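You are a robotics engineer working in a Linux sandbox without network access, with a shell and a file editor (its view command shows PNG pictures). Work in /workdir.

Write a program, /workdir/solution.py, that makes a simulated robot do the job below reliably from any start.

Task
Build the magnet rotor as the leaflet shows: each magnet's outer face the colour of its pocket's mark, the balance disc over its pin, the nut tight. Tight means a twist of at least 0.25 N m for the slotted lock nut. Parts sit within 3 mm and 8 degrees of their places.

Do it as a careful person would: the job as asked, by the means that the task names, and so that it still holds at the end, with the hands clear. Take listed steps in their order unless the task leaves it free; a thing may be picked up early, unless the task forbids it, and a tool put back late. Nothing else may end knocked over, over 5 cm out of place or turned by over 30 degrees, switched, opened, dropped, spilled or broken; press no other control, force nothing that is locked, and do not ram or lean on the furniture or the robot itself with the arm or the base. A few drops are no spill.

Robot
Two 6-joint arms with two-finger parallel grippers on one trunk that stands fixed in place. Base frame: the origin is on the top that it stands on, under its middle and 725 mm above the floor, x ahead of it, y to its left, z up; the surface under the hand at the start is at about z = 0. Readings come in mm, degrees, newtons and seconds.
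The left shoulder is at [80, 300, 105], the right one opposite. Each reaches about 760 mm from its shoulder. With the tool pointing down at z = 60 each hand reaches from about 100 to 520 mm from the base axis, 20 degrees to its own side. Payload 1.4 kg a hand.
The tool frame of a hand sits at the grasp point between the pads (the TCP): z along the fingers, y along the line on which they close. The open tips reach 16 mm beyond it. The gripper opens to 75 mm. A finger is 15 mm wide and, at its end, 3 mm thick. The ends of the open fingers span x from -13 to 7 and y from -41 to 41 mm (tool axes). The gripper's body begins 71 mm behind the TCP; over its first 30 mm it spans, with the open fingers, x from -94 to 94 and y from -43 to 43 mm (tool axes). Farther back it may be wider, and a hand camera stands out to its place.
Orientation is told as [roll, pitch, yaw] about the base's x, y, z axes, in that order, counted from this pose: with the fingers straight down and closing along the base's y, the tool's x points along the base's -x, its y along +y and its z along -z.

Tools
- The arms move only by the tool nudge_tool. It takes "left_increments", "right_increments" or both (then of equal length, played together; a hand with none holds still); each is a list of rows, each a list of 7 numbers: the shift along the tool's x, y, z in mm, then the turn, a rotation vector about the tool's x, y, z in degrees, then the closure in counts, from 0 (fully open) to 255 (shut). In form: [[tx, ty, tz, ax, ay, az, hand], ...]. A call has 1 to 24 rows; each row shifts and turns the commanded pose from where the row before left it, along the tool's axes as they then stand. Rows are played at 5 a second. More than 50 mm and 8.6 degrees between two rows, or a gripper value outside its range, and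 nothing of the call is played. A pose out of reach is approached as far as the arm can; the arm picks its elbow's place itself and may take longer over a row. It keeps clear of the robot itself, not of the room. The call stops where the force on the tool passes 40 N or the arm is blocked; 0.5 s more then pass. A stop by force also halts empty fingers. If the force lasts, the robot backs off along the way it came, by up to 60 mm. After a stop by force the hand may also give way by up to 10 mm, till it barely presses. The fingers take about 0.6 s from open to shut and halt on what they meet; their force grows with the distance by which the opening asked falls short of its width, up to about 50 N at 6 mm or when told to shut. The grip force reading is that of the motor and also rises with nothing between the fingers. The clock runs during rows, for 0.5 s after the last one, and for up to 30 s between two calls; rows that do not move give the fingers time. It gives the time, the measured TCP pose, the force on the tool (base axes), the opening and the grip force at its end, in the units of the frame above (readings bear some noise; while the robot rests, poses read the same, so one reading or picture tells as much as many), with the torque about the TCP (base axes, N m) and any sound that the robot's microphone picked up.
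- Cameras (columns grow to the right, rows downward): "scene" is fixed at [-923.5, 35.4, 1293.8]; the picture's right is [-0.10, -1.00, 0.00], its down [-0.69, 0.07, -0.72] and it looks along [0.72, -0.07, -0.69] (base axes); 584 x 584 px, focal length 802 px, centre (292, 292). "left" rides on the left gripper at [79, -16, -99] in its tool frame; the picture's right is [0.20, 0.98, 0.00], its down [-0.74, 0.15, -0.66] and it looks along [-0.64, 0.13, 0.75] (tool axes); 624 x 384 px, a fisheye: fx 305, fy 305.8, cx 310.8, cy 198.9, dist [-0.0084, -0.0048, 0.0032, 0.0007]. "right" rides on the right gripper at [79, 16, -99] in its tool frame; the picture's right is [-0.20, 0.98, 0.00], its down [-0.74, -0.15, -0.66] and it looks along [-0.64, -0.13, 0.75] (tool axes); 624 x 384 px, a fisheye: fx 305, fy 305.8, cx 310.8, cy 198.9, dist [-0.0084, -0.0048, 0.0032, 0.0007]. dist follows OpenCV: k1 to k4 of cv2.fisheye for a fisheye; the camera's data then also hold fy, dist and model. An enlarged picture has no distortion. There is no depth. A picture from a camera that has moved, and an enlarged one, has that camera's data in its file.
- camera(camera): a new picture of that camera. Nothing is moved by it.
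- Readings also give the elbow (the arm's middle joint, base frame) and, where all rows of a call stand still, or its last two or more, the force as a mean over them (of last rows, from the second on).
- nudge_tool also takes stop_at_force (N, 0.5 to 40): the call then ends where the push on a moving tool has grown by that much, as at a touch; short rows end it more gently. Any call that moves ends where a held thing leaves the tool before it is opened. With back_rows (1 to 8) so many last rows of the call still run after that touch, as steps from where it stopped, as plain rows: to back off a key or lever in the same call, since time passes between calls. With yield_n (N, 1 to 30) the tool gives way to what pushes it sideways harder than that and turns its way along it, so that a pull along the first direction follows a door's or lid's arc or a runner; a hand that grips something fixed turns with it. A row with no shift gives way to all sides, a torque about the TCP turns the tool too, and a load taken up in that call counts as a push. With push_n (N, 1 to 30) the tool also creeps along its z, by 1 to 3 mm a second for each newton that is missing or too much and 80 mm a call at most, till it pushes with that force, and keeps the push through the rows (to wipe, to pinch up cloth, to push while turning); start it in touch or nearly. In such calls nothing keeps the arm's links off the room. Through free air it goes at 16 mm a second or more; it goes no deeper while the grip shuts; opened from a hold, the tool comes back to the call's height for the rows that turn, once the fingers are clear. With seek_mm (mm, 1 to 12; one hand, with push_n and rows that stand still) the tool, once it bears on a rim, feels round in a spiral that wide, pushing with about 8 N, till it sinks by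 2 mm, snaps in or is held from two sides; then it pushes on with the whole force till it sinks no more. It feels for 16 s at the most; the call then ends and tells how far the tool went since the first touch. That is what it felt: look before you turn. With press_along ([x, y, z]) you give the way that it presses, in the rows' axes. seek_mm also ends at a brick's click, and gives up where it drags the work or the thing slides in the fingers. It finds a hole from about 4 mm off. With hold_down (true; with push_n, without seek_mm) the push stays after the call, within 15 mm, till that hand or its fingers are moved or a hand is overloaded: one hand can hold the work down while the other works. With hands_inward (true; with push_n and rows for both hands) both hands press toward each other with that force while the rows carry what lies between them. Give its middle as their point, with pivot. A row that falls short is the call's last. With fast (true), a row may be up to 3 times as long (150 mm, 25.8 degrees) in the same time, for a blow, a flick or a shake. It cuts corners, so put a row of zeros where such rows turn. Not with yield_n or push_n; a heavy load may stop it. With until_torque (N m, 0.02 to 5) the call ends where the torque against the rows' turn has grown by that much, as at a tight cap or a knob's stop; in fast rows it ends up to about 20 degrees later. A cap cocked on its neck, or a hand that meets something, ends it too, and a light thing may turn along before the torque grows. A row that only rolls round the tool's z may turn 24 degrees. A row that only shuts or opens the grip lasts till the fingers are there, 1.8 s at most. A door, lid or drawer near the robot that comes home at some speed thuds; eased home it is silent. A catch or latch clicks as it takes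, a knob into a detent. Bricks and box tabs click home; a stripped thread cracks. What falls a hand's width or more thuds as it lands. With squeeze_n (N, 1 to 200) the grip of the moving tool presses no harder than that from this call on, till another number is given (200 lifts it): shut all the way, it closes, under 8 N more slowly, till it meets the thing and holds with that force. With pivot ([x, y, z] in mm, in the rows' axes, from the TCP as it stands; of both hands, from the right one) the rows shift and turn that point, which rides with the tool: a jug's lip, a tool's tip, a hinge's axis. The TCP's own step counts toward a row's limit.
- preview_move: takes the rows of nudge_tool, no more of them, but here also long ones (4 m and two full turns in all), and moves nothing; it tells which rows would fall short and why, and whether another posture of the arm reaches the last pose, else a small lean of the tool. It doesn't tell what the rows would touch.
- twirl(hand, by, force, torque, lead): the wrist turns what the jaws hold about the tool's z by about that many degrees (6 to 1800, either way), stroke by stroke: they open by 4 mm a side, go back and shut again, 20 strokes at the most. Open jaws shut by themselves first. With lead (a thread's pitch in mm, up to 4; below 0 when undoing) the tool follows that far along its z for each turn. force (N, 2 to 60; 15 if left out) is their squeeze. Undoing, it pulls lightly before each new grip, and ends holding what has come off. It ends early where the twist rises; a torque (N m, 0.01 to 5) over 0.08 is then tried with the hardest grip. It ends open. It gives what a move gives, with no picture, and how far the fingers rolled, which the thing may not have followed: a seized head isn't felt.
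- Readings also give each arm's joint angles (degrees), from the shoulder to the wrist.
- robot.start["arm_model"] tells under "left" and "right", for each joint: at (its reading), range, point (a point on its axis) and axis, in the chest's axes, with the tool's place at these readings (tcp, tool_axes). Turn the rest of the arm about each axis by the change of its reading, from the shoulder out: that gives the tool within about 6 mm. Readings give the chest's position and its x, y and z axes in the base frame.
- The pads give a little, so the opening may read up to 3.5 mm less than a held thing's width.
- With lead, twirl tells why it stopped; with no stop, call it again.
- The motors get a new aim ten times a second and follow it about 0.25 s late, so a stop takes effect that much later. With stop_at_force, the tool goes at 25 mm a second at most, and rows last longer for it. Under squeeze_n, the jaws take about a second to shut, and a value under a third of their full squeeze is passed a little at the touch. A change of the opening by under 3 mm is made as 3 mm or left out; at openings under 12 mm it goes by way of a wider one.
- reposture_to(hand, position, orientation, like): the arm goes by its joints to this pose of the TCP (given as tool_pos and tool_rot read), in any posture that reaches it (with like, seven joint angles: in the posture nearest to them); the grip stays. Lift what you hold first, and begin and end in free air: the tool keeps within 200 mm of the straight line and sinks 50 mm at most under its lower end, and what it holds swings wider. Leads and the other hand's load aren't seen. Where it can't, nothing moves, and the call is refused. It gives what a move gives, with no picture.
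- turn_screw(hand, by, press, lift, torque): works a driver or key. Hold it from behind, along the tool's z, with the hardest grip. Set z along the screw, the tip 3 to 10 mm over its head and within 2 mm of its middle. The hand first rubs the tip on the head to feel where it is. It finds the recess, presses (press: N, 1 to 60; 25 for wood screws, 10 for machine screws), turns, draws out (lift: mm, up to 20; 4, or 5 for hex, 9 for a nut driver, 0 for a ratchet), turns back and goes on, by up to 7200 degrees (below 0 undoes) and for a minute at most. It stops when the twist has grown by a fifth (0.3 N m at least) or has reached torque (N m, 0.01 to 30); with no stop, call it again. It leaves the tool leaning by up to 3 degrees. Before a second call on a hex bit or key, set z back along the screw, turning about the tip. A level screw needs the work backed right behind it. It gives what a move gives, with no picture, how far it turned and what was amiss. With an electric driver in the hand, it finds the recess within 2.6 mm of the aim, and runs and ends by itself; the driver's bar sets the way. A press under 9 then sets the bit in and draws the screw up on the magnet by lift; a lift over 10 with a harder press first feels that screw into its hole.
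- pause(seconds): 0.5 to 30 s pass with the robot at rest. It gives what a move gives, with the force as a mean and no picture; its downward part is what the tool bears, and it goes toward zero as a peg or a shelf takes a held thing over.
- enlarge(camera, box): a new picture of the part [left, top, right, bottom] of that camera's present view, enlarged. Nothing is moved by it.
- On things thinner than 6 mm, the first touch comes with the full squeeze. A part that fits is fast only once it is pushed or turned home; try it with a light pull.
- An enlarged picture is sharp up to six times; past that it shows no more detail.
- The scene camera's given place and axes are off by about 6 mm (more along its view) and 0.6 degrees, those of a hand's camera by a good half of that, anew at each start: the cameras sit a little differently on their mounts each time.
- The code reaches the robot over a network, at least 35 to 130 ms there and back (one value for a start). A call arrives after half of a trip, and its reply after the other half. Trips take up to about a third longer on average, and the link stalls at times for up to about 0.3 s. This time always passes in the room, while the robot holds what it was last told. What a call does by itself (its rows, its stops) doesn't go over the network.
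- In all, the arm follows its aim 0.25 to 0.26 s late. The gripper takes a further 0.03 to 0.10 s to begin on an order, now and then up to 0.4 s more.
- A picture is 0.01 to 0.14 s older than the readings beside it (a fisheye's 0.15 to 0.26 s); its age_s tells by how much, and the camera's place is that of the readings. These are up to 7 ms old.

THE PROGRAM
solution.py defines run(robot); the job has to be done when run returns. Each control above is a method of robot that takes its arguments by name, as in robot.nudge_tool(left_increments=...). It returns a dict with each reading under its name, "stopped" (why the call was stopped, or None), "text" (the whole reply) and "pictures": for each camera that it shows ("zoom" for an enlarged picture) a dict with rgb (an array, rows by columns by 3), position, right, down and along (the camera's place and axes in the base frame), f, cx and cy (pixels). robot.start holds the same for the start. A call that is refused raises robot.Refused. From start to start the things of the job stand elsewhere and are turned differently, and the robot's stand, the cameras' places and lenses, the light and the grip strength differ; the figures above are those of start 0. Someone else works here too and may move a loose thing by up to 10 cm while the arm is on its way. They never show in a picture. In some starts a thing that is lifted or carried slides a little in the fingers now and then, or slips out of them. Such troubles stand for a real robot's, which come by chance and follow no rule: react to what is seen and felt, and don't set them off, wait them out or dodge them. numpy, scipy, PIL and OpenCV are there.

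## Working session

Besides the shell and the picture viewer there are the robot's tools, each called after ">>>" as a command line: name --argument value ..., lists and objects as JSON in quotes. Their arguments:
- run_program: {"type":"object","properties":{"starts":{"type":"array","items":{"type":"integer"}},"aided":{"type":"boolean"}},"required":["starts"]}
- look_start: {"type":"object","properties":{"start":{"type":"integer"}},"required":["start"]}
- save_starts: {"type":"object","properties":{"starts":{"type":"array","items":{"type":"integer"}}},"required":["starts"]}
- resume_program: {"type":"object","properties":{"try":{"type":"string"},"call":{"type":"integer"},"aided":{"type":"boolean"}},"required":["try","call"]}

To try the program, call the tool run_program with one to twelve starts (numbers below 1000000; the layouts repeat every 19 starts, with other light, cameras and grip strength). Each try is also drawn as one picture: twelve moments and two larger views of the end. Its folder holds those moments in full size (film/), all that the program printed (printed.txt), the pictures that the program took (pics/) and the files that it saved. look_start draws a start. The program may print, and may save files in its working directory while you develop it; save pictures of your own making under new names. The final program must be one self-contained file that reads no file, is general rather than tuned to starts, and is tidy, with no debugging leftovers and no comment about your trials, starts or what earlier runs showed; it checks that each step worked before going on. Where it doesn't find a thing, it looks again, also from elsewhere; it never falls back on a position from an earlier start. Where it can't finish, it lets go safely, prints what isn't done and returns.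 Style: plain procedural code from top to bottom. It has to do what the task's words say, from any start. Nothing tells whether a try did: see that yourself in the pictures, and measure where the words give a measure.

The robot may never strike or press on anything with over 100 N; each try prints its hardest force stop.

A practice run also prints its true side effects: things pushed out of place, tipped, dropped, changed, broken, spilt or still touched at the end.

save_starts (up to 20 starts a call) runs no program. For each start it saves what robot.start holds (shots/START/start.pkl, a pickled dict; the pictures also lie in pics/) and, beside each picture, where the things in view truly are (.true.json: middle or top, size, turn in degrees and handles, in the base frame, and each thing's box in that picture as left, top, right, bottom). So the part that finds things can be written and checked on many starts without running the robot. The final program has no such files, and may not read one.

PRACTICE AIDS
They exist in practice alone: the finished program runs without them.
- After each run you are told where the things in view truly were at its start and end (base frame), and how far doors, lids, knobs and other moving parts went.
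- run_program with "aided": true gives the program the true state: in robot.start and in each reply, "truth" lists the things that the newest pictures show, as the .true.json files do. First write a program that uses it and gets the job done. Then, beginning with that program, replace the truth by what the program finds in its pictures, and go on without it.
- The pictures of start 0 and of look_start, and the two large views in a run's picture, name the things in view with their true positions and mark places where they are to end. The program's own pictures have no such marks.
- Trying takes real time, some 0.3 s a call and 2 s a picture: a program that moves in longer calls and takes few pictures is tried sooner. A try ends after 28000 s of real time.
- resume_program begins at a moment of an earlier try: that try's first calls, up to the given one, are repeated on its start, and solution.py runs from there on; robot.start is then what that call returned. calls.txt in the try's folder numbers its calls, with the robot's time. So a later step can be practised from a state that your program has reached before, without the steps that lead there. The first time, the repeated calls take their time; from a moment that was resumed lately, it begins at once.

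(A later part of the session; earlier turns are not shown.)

```bash
cd /workdir && cat parts/p7_job.py dev.py lg.sh off.py build.py ed.py
```

```text
# ---------------------------------------------------------------- the job

def set_up(robot):
    missing = [new_thing(kind) for kind in (CORE, HOLDER, HOLDER, DISC, NUT)]
    cell = Record(robot=robot, arms=[], things=[], sightings=[], missing=missing, core=missing[0], filled=set(),
                  room=None, pin=None, chance=np.random.default_rng(0), setbacks=0)
    for name, side in (("left", 1), ("right", -1)):
        cell.arms.append(Record(name=name, foot=np.array([60.0, 300.0 * side, 0.0]), errors=np.zeros(9), warmth=0.0,
                                sag=np.array([0, 0.2, -0.2, 0.05, 0, 0]), lag=np.zeros(6), opening=OPEN, load=None))
    listen(cell, robot.start)
    for arm in cell.arms:
        picture = robot.start["pictures"][arm.name]
        left, _, right = np.linalg.svd(np.column_stack([picture[axis] for axis in ("right", "down", "along")]))
        arm.mount = inv(arm.reading) @ frame(picture["position"], left @ right)
        arm.lens = view_of(picture, np.eye(4))
        arm.command = arm.reading
    return cell


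def draw_in(cell, arm):
    """From the starting pose first back towards the arm's own foot, then up into the parked pose."""
    T = tool(arm)
    inward = (arm.foot - T[:3, 3]) * [1, 1, 0]
    glide(cell, arm, shifted(T, 80 * inward / norm(inward) + 25 * UP), 25)
    swing(cell, arm, [TUCKED, PARKED], rest=2)


def look_round(cell):
    """Calibrate the cameras and look over the bench."""
    for arm in cell.arms:
        for q in [PARKED, *lookouts(cell, arm, (0, 35))]:
            travel(cell, arm, q, OPEN)
            if calibrate_camera(cell, arm):
                break
        else:
            raise Trouble(f"the {arm.name} camera does not make out its fingers")
    survey(cell)


def find_pin(cell):
    """Look at the core from several sides for the direction of its pin, which is that of a red pocket."""
    search(cell)
    arm = min(cell.arms, key=lambda arm: apart(arm.foot, cell.core.pose))
    shares = {angle: [] for angle in range(0, 360, 90)}
    for count, q in enumerate(viewpoints(cell, arm, cell.core, 115 + 15 * cell.setbacks)):
        travel(cell, arm, q, OPEN)
        core = measure(cell, arm, cell.core, 25)
        for angle in shares if core is not None else ():
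            T, view = core @ flat((0, 0, 0), angle), cell.core.view
            edges = placed(unhidden(visible_edges(view, pin_edges, T), carry(inv(T), view.pose[:3, 3]),
                                    [drum(12, 0, SHAFT_TOP)], 1), T)
            if len(edges) > 12:
                shares[angle].append(find_edges(view, edges, 0.7 * scale_at(view, T[:3, 3]))[2].mean())
        means = {angle: np.mean(share or [0]) for angle, share in shares.items()}
        say('pin', shares)
        second, best = sorted(means.values())[2:]
        if count >= 2 and best > second + 0.25 / (1 + cell.setbacks):
            cell.pin = max(means, key=means.get)
            return
    raise Trouble("the pin does not show")


def choose_magnet(cell, wanted):
    """Share the magnets out among the empty pockets. Returns the easiest pair with one of the wanted pockets."""
    grasps, magnets, empty = grasps_of(BAR), all_of(cell, BAR), sorted(set(range(8)) - cell.filled)
    take = np.array([ease_of_taking(cell, grasps, magnet) for magnet in magnets])
    give = np.array([ease(cell, grasps, cell.core.pose @ pocket(index, -RELEASE_DEPTH), RELEASE_DEPTH + 30)
                     for index in empty])
    score = np.minimum(take[:, None], give).max((2, 3))
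    loose = np.array([magnet.holder is None for magnet in magnets])
    score += 20 * (score > 7) + 30 * np.outer(loose, np.isin(empty, wanted))
    score += cell.chance.uniform(0, 3 * cell.setbacks, score.shape)
    pairs = [pair for pair in zip(*linear_sum_assignment(score, maximize=True)) if empty[pair[1]] in wanted]
    say('pairs', [(int(r), empty[c], int(score[r, c])) for r, c in zip(*linear_sum_assignment(score, maximize=True))])
    row, column = max(pairs, key=lambda pair: score[pair])
    return magnets[row], empty[column]


def fit_magnet(cell, pockets, count):
    """Fill one more of these pockets, unless so many of them are full already."""
    search(cell)
    if len(cell.filled & set(pockets)) >= count:
        return
    magnet, index = choose_magnet(cell, pockets)
    arm, place = fetch(cell, magnet, [pocket(index, -RELEASE_DEPTH)], RELEASE_DEPTH + 30)
    core = enter(cell, arm, pocket(index), 30, 0.7)
    glide(cell, arm, core @ place @ inv(arm.hold), 4, rest=1)
    say('deep', index, load_offset(arm, core @ place))
    if load_offset(arm, core @ place)[2] > 7:
        raise Trouble("the magnet sticks in its pocket")
    let_go(cell, arm, 30)
    mislay(cell, magnet, magnet.pose)
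    read_pockets(cell, sight_core(cell, arm))
    say('released', _true('magnet', magnet.pose[:3, 3]))
    search(cell)
    if index not in cell.filled:
        raise Trouble("the magnet is not in its pocket")


def lower_disc(cell, arm, place):
    """Lower the disc along the shaft, let it go, and look how it sits; over the pin, feel round for the hole."""
    disc = arm.load
    if abs(wrap(heading(place[:3, 0]) - cell.pin)) < 1:
        core = line_up(cell, arm, raised(place, PIN_TOP + 4), 1.3)
        for yaw in (0, 3, -3, 6, -6):
            glide(cell, arm, core @ place @ flat(-5 * UP, yaw) @ inv(arm.hold), 3, rest=1)
            say('lower', yaw, load_offset(arm, core @ place), _seen(arm, place))
            if load_offset(arm, core @ place)[2] < 4:
                break
    else:
        glide(cell, arm, cell.core.pose @ raised(place, PIN_TOP - 5) @ inv(arm.hold), 3, rest=1)
    let_go(cell, arm, 35)
    sight_on_shaft(cell, arm, disc)


def turn_disc(cell, disc):
    """Lift the disc off the pin that it rests on, and turn its hole towards the pin."""
    stroke = best_stroke(cell, disc, 0, PIN_TOP + 35)
    arm, span = stroke.arm, stroke.high - stroke.low
    amount = np.clip(wrap(cell.pin - heading(disc.slot[:3, 0])), -span, span)
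    first = (stroke.low + stroke.high - amount) / 2
    travel(cell, arm, joints_for(arm, stroke_pose(stroke, cell.core.pose, first, PIN_TOP + 35)), stroke.grasp.width + 14)
    core = sight_on_shaft(cell, arm, disc)
    yaw = heading(disc.slot[:3, 0])
    amount = np.clip(wrap(cell.pin - yaw), stroke.low - first - 5, stroke.high - first + 5)
    say('turn disc', yaw, cell.pin, amount, stroke.low, stroke.high, first)
    if disc.slot[2, 3] < 2.5:
        return
    grip(cell, arm, disc, grasp_of(DISC, first - yaw, stroke.grasp.lean), core @ disc.slot)
    float_to(cell, arm, stroke_pose(stroke, core, first, PIN_TOP + 4), 4)
    sweep(cell, stroke, raised(core, PIN_TOP + 4), first + amount)
    lower_disc(cell, arm, flat((0, 0, 0), yaw + amount))


def fit_disc(cell):
    search(cell)
    disc = all_of(cell, DISC)[0]
    if disc.holder is None:
        offsets = np.arange(-180, 180, 30)
        arm, place = fetch(cell, disc, [flat((0, 0, 0), cell.pin + offset) for offset in offsets], SHAFT_TOP + 20,
                           9 * (offsets != 0) + abs(offsets) / 30)
        enter(cell, arm, raised(place, SHAFT_TOP), 20, 1.3)
        lower_disc(cell, arm, place)
    for _ in range(5):
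        if disc.slot[2, 3] < 2.5:
            return
        turn_disc(cell, disc)
    raise Trouble("the disc does not go over its pin")


def start_nut(cell, nut):
    """Put the nut on the shaft and lower it until the thread takes it."""
    places = [flat(HUB_TOP * UP, yaw) for yaw in range(0, 360, 30)]
    arm, place = fetch(cell, nut, places, SHAFT_TOP + 20 - HUB_TOP)
    core = enter(cell, arm, raised(place, SHAFT_TOP - HUB_TOP), 20, 1.3)
    glide(cell, arm, core @ raised(place, NUT_CATCH - HUB_TOP - 3) @ inv(arm.hold), 3, rest=1)
    say('nut down', load_offset(arm, core), _seen(arm, place))
    let_go(cell, arm, 25)


def fit_nut(cell):
    """Run the nut down stroke by stroke until it has withstood a firm pull twice in a row."""
    search(cell)
    nut = all_of(cell, NUT)[0]
    if nut.holder is None:
        start_nut(cell, nut)
    stroke = best_stroke(cell, nut, HUB_TOP, NUT_CATCH + 25)
    arm, width = stroke.arm, stroke.grasp.width
    say('stroke', arm.name, stroke.grasp.lean, stroke.low, stroke.high)
    travel(cell, arm, joints_for(arm, stroke_pose(stroke, cell.core.pose, stroke.high, NUT_CATCH + 25)), width + 14)
    firm_pulls = 0
    for _ in range(24):
        axis = raised(sight_on_shaft(cell, arm, nut), nut.slot[2, 3] + 1.5)
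        shut_on(cell, arm, stroke_pose(stroke, axis, stroke.high), width, NUT.name)
        loose, sink = arm.moment[2], PITCH * (stroke.high - stroke.low) / 360
        stopped = not sweep(cell, stroke, axis, stroke.low, sink + 0.5, 7.0, until_torque=0.3)
        yaw, down = hand_yaw(stroke, axis), nut.slot[2, 3] < HUB_TOP + 2
        say('swept', stopped, stroke.high - yaw, loose, arm.moment * 10)
        pulling = stopped and down and yaw - 20 > stroke.low
        if pulling:
            sweep(cell, stroke, axis, yaw - 22, pace=2.5, rest=2)
            say('pulled', yaw - hand_yaw(stroke, axis), arm.moment * 10, _true(NUT.name))
        firm_pulls = firm_pulls + 1 if pulling and arm.moment[2] - loose > 0.35 else 0
        set_opening(cell, arm, width + 14)
        if firm_pulls == 2:
            glide(cell, arm, raised(tool(arm), 30), rest=2)
            return
        sweep(cell, stroke, axis, stroke.high, rest=2)
    raise Trouble("the nut does not come tight")


def persist(cell, step, *details):
    """Carry out a step; after a setback clear the hands and try again. Tells whether it got done."""
    for cell.setbacks in range(8):
        try:
            if cell.setbacks:
                free_hands(cell)
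            step(cell, *details)
            _save(cell)
            return True
        except (Trouble, cell.robot.Refused) as trouble:
            print(f"Setback: {trouble}.")
            say('SETBACK', trouble)
    return False


def stand_clear(cell):
    free_hands(cell)
    for arm in cell.arms:
        park(cell, arm)


def run(robot):
    cell = set_up(robot)
    for arm in cell.arms:
        draw_in(cell, arm)
    steps = [("looking over the bench", look_round), ("finding the pin", find_pin)]
    for colour, pockets in (("red", (0, 2, 4, 6)), ("blue", (1, 3, 5, 7))):
        steps += [(f"{colour}-out magnet {count}", fit_magnet, pockets, count) for count in (1, 2, 3, 4)]
    steps += [("the balance disc", fit_disc), ("the lock nut", fit_nut)]
    while steps and persist(cell, *steps[0][1:]):
        steps.pop(0)
    undone = [step[0] for step in steps] + ["drawing the hands back"] * (not persist(cell, stand_clear))
    print("Not done: " + ", ".join(undone) + "." if undone else "The rotor is built.")


# ================================================================ DEV
import pickle as _pk, time as _time
np.set_printoptions(precision=1, suppress=True, linewidth=200)
_D = Record(n=0, log=[], t=0, truth={}, lines=[], calls=0, fits=[], moves=[])
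def say(*a):
    _D.lines.append(f'[{_D.calls} {_D.t:.0f}] ' + ' '.join(f'{x:.2f}' if isinstance(x, (float, np.floating)) else str(x) for x in a))
class _Robot:
    def __init__(s, r): s.r = r; s.start = r.start; s.Refused = r.Refused; s._t(r.start)
    def _t(s, rep):
        if 'truth' in rep: _D.truth = rep['truth']
    def __getattr__(s, name):
        def call(**kw):
            rep = getattr(s.r, name)(**kw); _D.calls += 1; s._t(rep)
            _D.t = rep.get('time', _D.t)
            _D.log.append((_D.calls, name, kw, {k: v for k, v in rep.items() if k not in ('pictures', 'truth')}))
            known = ('time', 'left_', 'right_', 'chest', 'left joints', 'right joints')
            odd = [l for l in rep['text'].split('\n') if not l.startswith(known)]
            if name not in ('enlarge', 'camera') and (odd or rep['stopped']): say('!!', name, rep['stopped'], odd)
            return rep
        return call
_NAMES = {'lock nut': 'slotted lock nut', 'magnet': 'rotor magnet'}
def _true(name, near=None):
    T = [t for t in _D.truth if t['name'] == _NAMES.get(name, name)]
    if near is not None: T = sorted(T, key=lambda t: norm(np.array(t['centre']) - near))[:1]
    return [(t['centre'], t['yaw'], t['tilt'], t.get('foot_top_z')) for t in T]
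def _seen(arm, place): return _true(arm.load.kind.name, (tool(arm) @ arm.hold)[:3, 3])
_fit = fit_edges
def fit_edges(view, model, guess, spread, *a):
    T, q = _fit(view, model, guess, spread, *a)
    im = np.ascontiguousarray(np.uint8(view.rgb[:, :, ::-1].clip(0, 255))); E = placed(visible_edges(view, model, T), T)
    if len(E) > 2:
        sc = scale_at(view, T[:3, 3]); seen, across, found = find_edges(view, E, .8 * sc); uv = project(view, E[:, :3])
        for p, g in zip(uv, found & (norm(seen - uv, axis=1) < max(.5 * sc, 1))):
            cv2.circle(im, (int(round(p[0])), int(round(p[1]))), 1, (0, 255, 0) if g else (255, 0, 255), -1)
    _D.n += 1
    cv2.putText(im, f'{_D.n} c{_D.calls} q{q:.2f}', (5, 22), 0, .7, (0, 255, 255), 2)
    cv2.imwrite(f'fit{_D.n:03d}.jpg', im)
    say('fit', _D.n, f'q {q:.2f}', 'n', len(E), step_between(guess, T))
    _D.fits.append(dict(n=_D.n, call=_D.calls, pose=view.pose, f=view.f, centre=view.centre, bodies=view.bodies, warmth=getattr(view, 'warmth', 0), guess=guess, T=T, q=q))
    return T, q
_play = play
def play(cell, arm, path, rest=0, **o):
    q0, r0 = joints(arm, arm.command), joints(arm, arm.reading)
    ok = _play(cell, arm, path, rest, **o)
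    _D.moves.append((_D.calls, arm.name, q0, r0, np.reshape(path, (-1, 6)), joints(arm, arm.command), joints(arm, arm.reading), rest, arm.load and arm.load.kind.name))
    return ok
_KINDS = dict(CORE=CORE, HOLDER=HOLDER, BAR=BAR, DISC=DISC, NUT=NUT, LEAFLET=LEAFLET)
def _save(cell):
    def pack(o, memo):
        if isinstance(o, _Robot): return ('@', 'robot')
        if isinstance(o, Record):
            for k, v in _KINDS.items():
                if o is v: return ('@', k)
            if hasattr(o, 'features'): return None
            if id(o) not in memo:
                memo[id(o)] = d = {'@': 1}; d.update({k: pack(v, memo) for k, v in vars(o).items()})
            return memo[id(o)]
        if isinstance(o, list): return [pack(v, memo) for v in o]
        return o
    _pk.dump(pack(cell, {}), open(f'cell{_D.calls}.pkl', 'wb'))
def _load(blob, robot):
    def un(o, memo):
        if isinstance(o, tuple) and len(o) == 2 and isinstance(o[0], str) and o[0] == '@': return robot if o[1] == 'robot' else _KINDS[o[1]]
        if isinstance(o, dict) and '@' in o:
            if id(o) not in memo:
                memo[id(o)] = r = Record(); vars(r).update({k: un(v, memo) for k, v in o.items() if k != '@'})
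            return memo[id(o)]
        if isinstance(o, list): return [un(v, memo) for v in o]
        return o
    d = _pk.loads(blob); cell = un(d, {})
    for arm in cell.arms: arm.lens = view_of(robot.r.camera(camera=arm.name)['pictures'][arm.name], np.eye(4))
    return cell
_run = run
_Robot.Refused = None
def run(robot):
    try: _run(_Robot(robot))
    finally:
        open('dev.txt', 'w').write('\n'.join(_D.lines) + '\n'); _pk.dump((_D.log, _D.fits, _D.moves), open('dev.pkl', 'wb'))
#!/bin/bash
# lg.sh run [extra pattern to drop]
grep -vE "\] (spot|fit|travel|slots|pin|float|hole${2:+|$2}) " runs/$1*/dev.txt | cut -c1-230
"""offline helpers: load the program as a module, reload views of a run"""
import subprocess,pickle,glob,json,cv2,numpy as np,importlib,sys,os
src=''.join(open(f).read() for f in sorted(glob.glob('/workdir/parts/p*.py')))
exec(compile(src,'prog','exec'))
def say(*a): print(*[f'{x:.2f}' if isinstance(x,(float,np.floating)) else x for x in a])
np.set_printoptions(precision=2,suppress=True,linewidth=200)
from mont import mont
def load_fits(run):
    log,fits,moves=pickle.load(open(run+'/dev.pkl','rb'))[:3]
    calls=[c for c,n,k,r in log if n in('enlarge','camera')]
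    files=sorted((f for f in glob.glob(run+'/pics/*.png') if not os.path.basename(f).startswith('000')),key=lambda f:int(os.path.basename(f).split('_')[0]))
    return log,fits,dict(zip(calls,files))
def fit_view(f,files):
    c=max(k for k in files if k<=f['call']);p=json.load(open(files[c][:-4]+'.json'));p['rgb']=cv2.imread(files[c])[:,:,::-1].copy()
    return view_of(p,f['pose'],f['bodies'])
def overlay(view,model,T,s=1,crop=False):
    im=cv2.resize(np.ascontiguousarray(np.uint8(view.rgb[:,:,::-1].clip(0,255))),None,fx=s,fy=s,interpolation=cv2.INTER_CUBIC);E=placed(visible_edges(view,model,T),T)
    if len(E)<3: return im
    sc=scale_at(view,T[:3,3]);seen,across,found=find_edges(view,E,.8*sc);uv=project(view,E[:,:3])
    for p,g in zip(uv,found&(norm(seen-uv,axis=1)<max(.5*sc,1))):
        cv2.circle(im,tuple(int(round(x)) for x in (p+.5)*s-.5),1,(0,255,0) if g else (255,0,255),-1)
    if crop:
        m=(uv.max(0)+uv.min(0))/2*s;h=int((uv.max(0)-uv.min(0)).max()*s*.6)
        im=cv2.getRectSubPix(im,(2*h,2*h),tuple(m));im=cv2.resize(im,(500,500))
    return im
import glob,sys
"""build.py final | dev | <experiment.py>"""
mode=sys.argv[1]
src=''.join(open(f).read() for f in sorted(glob.glob('parts/p*.py')))
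if mode=='final':
    src=''.join(l for l in src.splitlines(True) if not l.lstrip().startswith(('say(', '_save(')))
else:
    if mode!='dev': src+='\n\n'+open(mode).read()
    src+=open('dev.py').read()
    import os
    if os.environ.get('CELL'): src+='_BLOB = '+repr(open(os.environ['CELL'],'rb').read())+'\n'
compile(src,'solution.py','exec')
open(sys.argv[2] if len(sys.argv)>2 else 'solution.py','w').write(src);print(src.count('\n'),'lines')
def sub(f,a,b,n=1):
    f=f if '/' in f or f.endswith('.py') else [g for g in __import__('glob').glob('/workdir/parts/p*.py') if g.split('/')[-1].startswith(f)][0]
    s=open(f).read(); assert a in s,(f,a); open(f,'w').write(s.replace(a,b) if n==0 else s.replace(a,b,n))
def redef(f,name,new):
    """replace a top-level def by new text"""
    import re,glob
    f=[g for g in glob.glob('/workdir/parts/p*.py') if g.split('/')[-1].startswith(f)][0]
    s=open(f).read(); a=s.index('\ndef '+name+'(')+1
    m=re.search(r'\n\n\n(?=\S)',s[a:]); b=a+m.start()+1 if m else len(s)
    open(f,'w').write(s[:a]+new.strip('\n')+'\n'+s[b:] if new.strip() else s[:a-2]+s[b:])
```

```bash
cd /workdir && ./lg.sh 021_start10 'pockets|pairs|fetch|released|deep|  seen' | sed -n 1,400p | cut -c1-200 | awk 'NR>0' | grep -nE "SETBACK|!!|identify|pick|stage|put down|swept|pulled|on shaft|stroke|nut down|lower|turn disc|slid|grip" | tail -120
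```

```text
92:[371 598] !! nudge_tool None ["left hand out of reach, approached as far as the arm can: row 1 (row 1: the arm would meet the robot's body; short by 13.0 mm and 0.0 degrees)"]
93:[372 598] !! nudge_tool None ["left hand out of reach, approached as far as the arm can: row 1 (row 1: the arm would meet the robot's body; short by 12.0 mm and 0.0 degrees)"]
94:[373 599] !! nudge_tool None ["left hand out of reach, approached as far as the arm can: row 1 (row 1: the arm would meet the robot's body; short by 12.0 mm and 0.0 degrees)"]
95:[373 599] grip [ -6.4  -0.7 -10.    0.1   0.   -0.1] width 56.00
96:[374 600] SETBACK the fingers did not close on the balance disc
97:[375 603] pick balance disc left [ 39.1 138.2   0. ] lean 40 width 42.00
98:[380 611] grip [-0.8 -0.7 -1.1 -0.1 -0.  -0. ] width 41.40
99:[382 614] SETBACK the left arm finds no clear way
100:[389 633] put down [ 0.1 -4.3  0.7 -1.4 -0.3 -0.1] [([161.0, -68.0, 9.0], -91.0, 0, [0.0, 19.0])]
101:[392 638] pick balance disc right [156.3 -69.    0. ] lean 15 width 42.00
102:[401 657] grip [0.8 0.1 0.5 0.2 0.4 0. ] width 41.40
108:[419 683] lower 0 [ 0.4  1.6 -0.1 -0.  -0.4  0.4] [([332.0, -162.0, 108.0], -45.0, 0, [99.0, 118.0])]
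109:[423 687] on shaft balance disc 0.88 [-0.2  0.3 -0.   0.1 -0.4  0.5] [([332.0, -162.0, 108.0], -45.0, 0, [99.0, 117.0])]
110:[423 687] pick lock nut right [ 253.7 -292.5    0. ] lean 10 width 38.00
111:[428 698] grip [-0.6  0.1  0.1  0.2  0.1 -0.2] width 36.70
112:[429 700] !! nudge_tool stopped in row 9 (right hand): the held thing left the tool; the commanded pose is now the measured one ['stopped in row 9 (right hand): the held thing left the tool; the comma
113:[429 700] SETBACK the lock nut slipped out of the fingers
114:[435 713] on shaft lock nut 0.31 [  0.6   0.   23.4  -1.2  -0.3 -43.6] [([247.0, -294.0, 7.0], -13.0, 0, [0.0, 13.0])]
115:[436 713] identify lock nut 0.84 [ 245.2 -296.     0.7] [ 0. -0.  1.] [([247.0, -294.0, 7.0], -13.0, 0, [0.0, 13.0])]
116:[436 713] pick lock nut right [ 245.2 -296.     0.7] lean 10 width 38.00
117:[445 734] grip [-0.3 -0.   0.2  0.  -0.  -0.1] width 36.70
122:[468 764] nut down [  -0.5   -0.5   23.8    0.1   -0.2 -120.1] [([332.0, -163.0, 130.0], -89.0, 0, [123.0, 136.0])]
123:[471 769] stroke right 15 265 420
124:[474 776] on shaft lock nut 0.80 [   0.     0.1   23.8    1.5    0.4 -120.1] [([332.0, -163.0, 130.0], -89.0, 0, [123.0, 136.0])]
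125:[480 784] grip [-0.6 -0.3  1.1  0.1 -0.  -0.2] width 36.70
126:[482 794] swept False 154.71 0.04 [ 3.  -2.   1.1]
127:[486 803] on shaft lock nut 0.83 [  -0.     0.1   23.1    1.     0.4 -120.1] [([332.0, -163.0, 129.0], 117.0, 0, [122.0, 135.0])]
128:[489 807] grip [ 0.4 -1.1 -0.   0.1 -0.3 -0.1] width 36.70
129:[491 818] swept False 154.15 0.03 [-0.3  0.4  0.7]
130:[495 826] on shaft lock nut 0.86 [  -0.1   -0.    22.5    0.8    0.2 -120.1] [([332.0, -163.0, 128.0], -38.0, 0, [122.0, 135.0])]
131:[498 830] grip [-0.3 -0.2  0.3  0.  -0.  -0.3] width 36.70
132:[500 841] swept False 154.60 -0.02 [-1.1  0.7  0.8]
133:[504 849] on shaft lock nut 0.82 [   0.     0.1   21.8    1.     0.3 -120.1] [([332.0, -163.0, 128.0], 168.0, 0, [121.0, 134.0])]
134:[507 854] grip [-0.3 -0.7  0.   0.   0.  -0.1] width 36.70
135:[508 856] !! nudge_tool stopped in row 5 (right hand): the torque grew by the amount asked; the commanded pose is now the measured one ['stopped in row 5 (right hand): the torque grew by the amount as
136:[508 856] swept True 13.60 -0.04 [-0.6  3.1 -0.6]
137:[511 859] on shaft lock nut 0.80 [   0.1    0.2   21.7    1.1    0.4 -120.1] [([332.0, -163.0, 128.0], 154.0, 0, [121.0, 134.0])]
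138:[515 864] grip [-0.2 -0.9  0.1  0.2 -0.  -0.1] width 36.70
139:[517 874] swept False 153.65 0.04 [ 2.6 -1.6  0.7]
140:[521 883] on shaft lock nut 0.89 [   0.     0.1   21.1    1.2    0.4 -120.1] [([332.0, -163.0, 127.0], 1.0, 0, [120.0, 133.0])]
141:[524 888] grip [ 0.5 -0.3  0.8  0.2 -0.1  0.1] width 36.70
142:[526 898] swept False 154.33 0.07 [1.2 0.5 0.7]
143:[530 907] on shaft lock nut 0.92 [   0.     0.1   20.5    1.     0.4 -120.1] [([332.0, -163.0, 126.0], -153.0, 0, [120.0, 133.0])]
144:[537 916] grip [ 0.5 -0.   1.  -0.2 -0.1 -0.5] width 36.70
145:[539 928] swept False 153.82 -0.04 [-1.1  2.5  0.4]
146:[543 937] on shaft lock nut 0.82 [  -0.1    0.    19.9    0.9    0.4 -120.1] [([332.0, -163.0, 126.0], 53.0, 0, [119.0, 132.0])]
147:[547 942] grip [ 0.4  0.3  1.1 -0.3 -0.1 -0.1] width 36.70
148:[549 953] swept False 153.48 0.07 [-2.6  3.9  0.8]
149:[553 961] on shaft lock nut 0.91 [   0.1    0.1   19.2    0.4   -0.2 -120.1] [([332.0, -163.0, 125.0], -101.0, 0, [118.0, 131.0])]
150:[556 965] grip [-0.1 -0.9  0.   0.1  0.2 -0.3] width 36.70
151:[558 976] swept False 153.32 0.01 [-2.6  3.2  0.9]
152:[562 984] on shaft lock nut 0.77 [   0.     0.1   18.5    1.1    0.4 -120.1] [([332.0, -163.0, 124.0], 107.0, 0, [118.0, 131.0])]
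153:[566 990] grip [ 0.1 -0.3  0.4  0.1  0.1 -0.1] width 36.70
154:[568 1000] swept False 153.68 0.01 [ 0.5 -0.2  1. ]
155:[572 1009] on shaft lock nut 0.74 [  -0.     0.    18.     1.1    0.3 -120.1] [([332.0, -163.0, 124.0], -46.0, 0, [117.0, 130.0])]
156:[576 1015] grip [ 0.4  0.5  0.5 -0.2  0.  -0.2] width 37.00
157:[578 1026] swept False 150.28 0.06 [ 2.1 -1.   7.2]
158:[582 1034] on shaft lock nut 0.76 [  -0.1    0.1   17.8    0.7    0.  -120.1] [([332.0, -163.0, 124.0], -106.0, 0, [117.0, 130.0])]
159:[585 1038] grip [ 1.  -0.4  0.4 -0.   0.3 -0.2] width 37.00
160:[587 1051] swept False 150.73 0.03 [1.1 0.2 6. ]
161:[591 1059] on shaft lock nut 0.75 [  -0.1   -0.    17.8    0.7    0.2 -120.1] [([332.0, -163.0, 124.0], -108.0, 0, [117.0, 130.0])]
162:[598 1068] grip [-0.   0.1 -0.7  0.   0.  -0.3] width 36.70
163:[600 1078] swept False 149.98 0.03 [0.6 1.  6.4]
164:[604 1087] on shaft lock nut 0.76 [  -0.1   -0.    17.8    0.8    0.3 -120.1] [([332.0, -163.0, 123.0], -109.0, 0, [117.0, 130.0])]
165:[607 1091] grip [ 0.6 -0.6  0.7 -0.2  0.2 -0.5] width 37.00
166:[608 1097] !! nudge_tool stopped in row 24 (right hand): the held thing left the tool; the commanded pose is now the measured one ['stopped in row 24 (right hand): the held thing left the tool; the co
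167:[608 1097] swept True 86.42 0.03 [ 0.8 -0.9  0.9]
168:[609 1100] pulled 22.22 [ 0.8 -0.2  0.7] [([332.0, -163.0, 123.0], -109.0, 0, [117.0, 130.0])]
169:[612 1107] on shaft lock nut 0.76 [  -0.1   -0.1   17.8    0.5    0.2 -120.1] [([332.0, -163.0, 123.0], -109.0, 0, [117.0, 130.0])]
170:[615 1111] grip [ 0.8  0.3  0.5 -0.   0.1 -0.2] width 37.00
171:[617 1126] swept False 151.31 0.05 [1.1 0.7 6.8]
172:[621 1135] on shaft lock nut 0.75 [  -0.1    0.    17.7    0.6    0.1 -120.1] [([332.0, -163.0, 123.0], -110.0, 0, [117.0, 130.0])]
173:[625 1140] grip [ 0.6 -0.3  1.  -0.2 -0.   0.1] width 36.70
174:[626 1142] !! nudge_tool stopped in row 3 (right hand): the torque grew by the amount asked; the commanded pose is now the measured one ['stopped in row 3 (right hand): the torque grew by the amount a
175:[626 1142] swept True 1.67 0.03 [-0.6  1.3 -2.2]
176:[627 1145] pulled 17.03 [0.6 1.8 6.1] [([333.0, -162.0, 123.0], -110.0, 0, [117.0, 130.0])]
177:[630 1148] on shaft lock nut 0.74 [  -0.1    0.    17.8    0.8    0.1 -120.1] [([333.0, -162.0, 123.0], -110.0, 0, [117.0, 130.0])]
178:[636 1156] grip [ 0.1 -0.3  0.4 -0.4  0.  -0.7] width 36.70
179:[637 1162] !! nudge_tool stopped in row 24 (right hand): the held thing left the tool; the commanded pose is now the measured one ['stopped in row 24 (right hand): the held thing left the tool; the co
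180:[637 1162] swept True 87.01 0.07 [ 0.6 -0.6  0.1]
181:[638 1166] pulled 22.14 [ 0.2 -1.   0.8] [([333.0, -162.0, 123.0], -111.0, 0, [117.0, 130.0])]
182:[641 1172] on shaft lock nut 0.75 [  -0.     0.1   17.6    0.5   -0.1 -120.1] [([333.0, -162.0, 123.0], -111.0, 0, [117.0, 130.0])]
183:[644 1178] grip [ 0.2 -0.3  0.2  0.   0.2 -0.3] width 36.70
184:[646 1193] swept False 150.82 0.03 [0.7 1.3 7.2]
185:[650 1201] on shaft lock nut 0.69 [  -0.1    0.    17.7    0.6    0.  -120.1] [([333.0, -162.0, 123.0], -112.0, 0, [117.0, 130.0])]
186:[653 1206] grip [-0.8  0.2 -0.4 -0.  -0.4  0. ] width 36.70
187:[654 1210] !! nudge_tool stopped in row 10 (right hand): the torque grew by the amount asked; the commanded pose is now the measured one ['stopped in row 10 (right hand): the torque grew by the amount
188:[654 1210] swept True 30.34 0.06 [ 0.6  0.9 -0.2]
189:[655 1213] pulled 17.62 [0.2 1.2 6.6] [([333.0, -162.0, 123.0], -112.0, 0, [117.0, 130.0])]
190:[658 1218] on shaft lock nut 0.73 [  -0.     0.1   17.7    0.7   -0.  -120.1] [([333.0, -162.0, 123.0], -112.0, 0, [117.0, 130.0])]
191:[661 1222] grip [ 0.4  0.2  0.2 -0.2  0.1  0.2] width 36.70
192:[662 1232] !! nudge_tool stopped in row 24 (right hand): the held thing left the tool; the commanded pose is now the measured one ['stopped in row 24 (right hand): the held thing left the tool; the co
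193:[662 1232] swept True 88.48 0.02 [-0.1 -0.1  0.1]
194:[663 1235] pulled 21.89 [ 0.1 -1.5  0.5] [([333.0, -162.0, 123.0], -113.0, 0, [117.0, 130.0])]
195:[666 1242] on shaft lock nut 0.72 [  -0.1    0.1   17.6    0.6   -0.1 -120.1] [([333.0, -162.0, 123.0], -113.0, 0, [117.0, 130.0])]
196:[671 1248] grip [-0.1  0.9 -0.3 -0.2 -0.2  0.1] width 36.70
197:[673 1264] swept False 150.75 -0.03 [0.  1.5 7.2]
198:[677 1273] on shaft lock nut 0.68 [  -0.1   -0.1   17.7    0.4   -0.2 -120.1] [([333.0, -162.0, 123.0], -114.0, 0, [117.0, 130.0])]
199:[680 1277] grip [-0.1 -0.3 -0.1  0.  -0.2 -0.1] width 36.70
200:[682 1291] swept False 150.98 0.12 [-0.1  1.2  6.8]
201:[686 1299] on shaft lock nut 0.72 [  -0.1    0.    17.7    0.5   -0.1 -120.1] [([333.0, -162.0, 123.0], -114.0, 0, [117.0, 130.0])]
202:[689 1303] grip [-0.2  0.1  0.3 -0.1 -0.3 -0.1] width 36.70
203:[690 1307] !! nudge_tool stopped in row 11 (right hand): the torque grew by the amount asked; the commanded pose is now the measured one ['stopped in row 11 (right hand): the torque grew by the amount
204:[690 1307] swept True 31.98 0.03 [ 0.7 -2.2 -1.6]
205:[691 1311] pulled 17.08 [0.8 2.4 7.5] [([333.0, -162.0, 123.0], -115.0, 0, [117.0, 130.0])]
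206:[694 1315] on shaft lock nut 0.73 [  -0.1    0.    17.8    0.8    0.3 -120.1] [([333.0, -162.0, 123.0], -115.0, 0, [117.0, 130.0])]
207:[697 1320] grip [-0.3  0.1  0.3  0.2 -0.2 -0. ] width 36.70
208:[699 1332] swept False 150.66 0.07 [1.2 0.7 6.9]
209:[702 1340] SETBACK the nut does not come tight
210:[703 1342] stroke right 10 270 420
211:[705 1345] on shaft lock nut 0.77 [  -0.1   -0.    17.9    0.6    0.  -120.1] [([333.0, -162.0, 123.0], -115.0, 0, [117.0, 130.0])]
212:[708 1350] grip [ 0.3 -0.6  1.   0.  -0.1 -0. ] width 36.70
213:[709 1354] !! nudge_tool stopped in row 8 (right hand): the torque grew by the amount asked; the commanded pose is now the measured one ['stopped in row 8 (right hand): the torque grew by the amount a
214:[709 1354] swept True 21.33 0.09 [ 0.8  1.  -0.2]
215:[710 1357] pulled 18.43 [0.  1.8 6.2] [([333.0, -162.0, 123.0], -116.0, 0, [117.0, 130.0])]
216:[713 1361] on shaft lock nut 0.79 [  -0.1   -0.    17.8    0.7    0.6 -120.1] [([333.0, -162.0, 123.0], -116.0, 0, [117.0, 130.0])]
217:[717 1366] grip [ 0.4  0.8  0.9 -0.2 -0.  -0.1] width 36.70
218:[718 1368] !! nudge_tool stopped in row 3 (right hand): the torque grew by the amount asked; the commanded pose is now the measured one ['stopped in row 3 (right hand): the torque grew by the amount a
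219:[718 1368] swept True 2.16 0.07 [-1.1  1.  -3.2]
220:[719 1371] pulled 17.54 [-0.7  0.7  7.4] [([333.0, -162.0, 123.0], -116.0, 0, [117.0, 130.0])]
```

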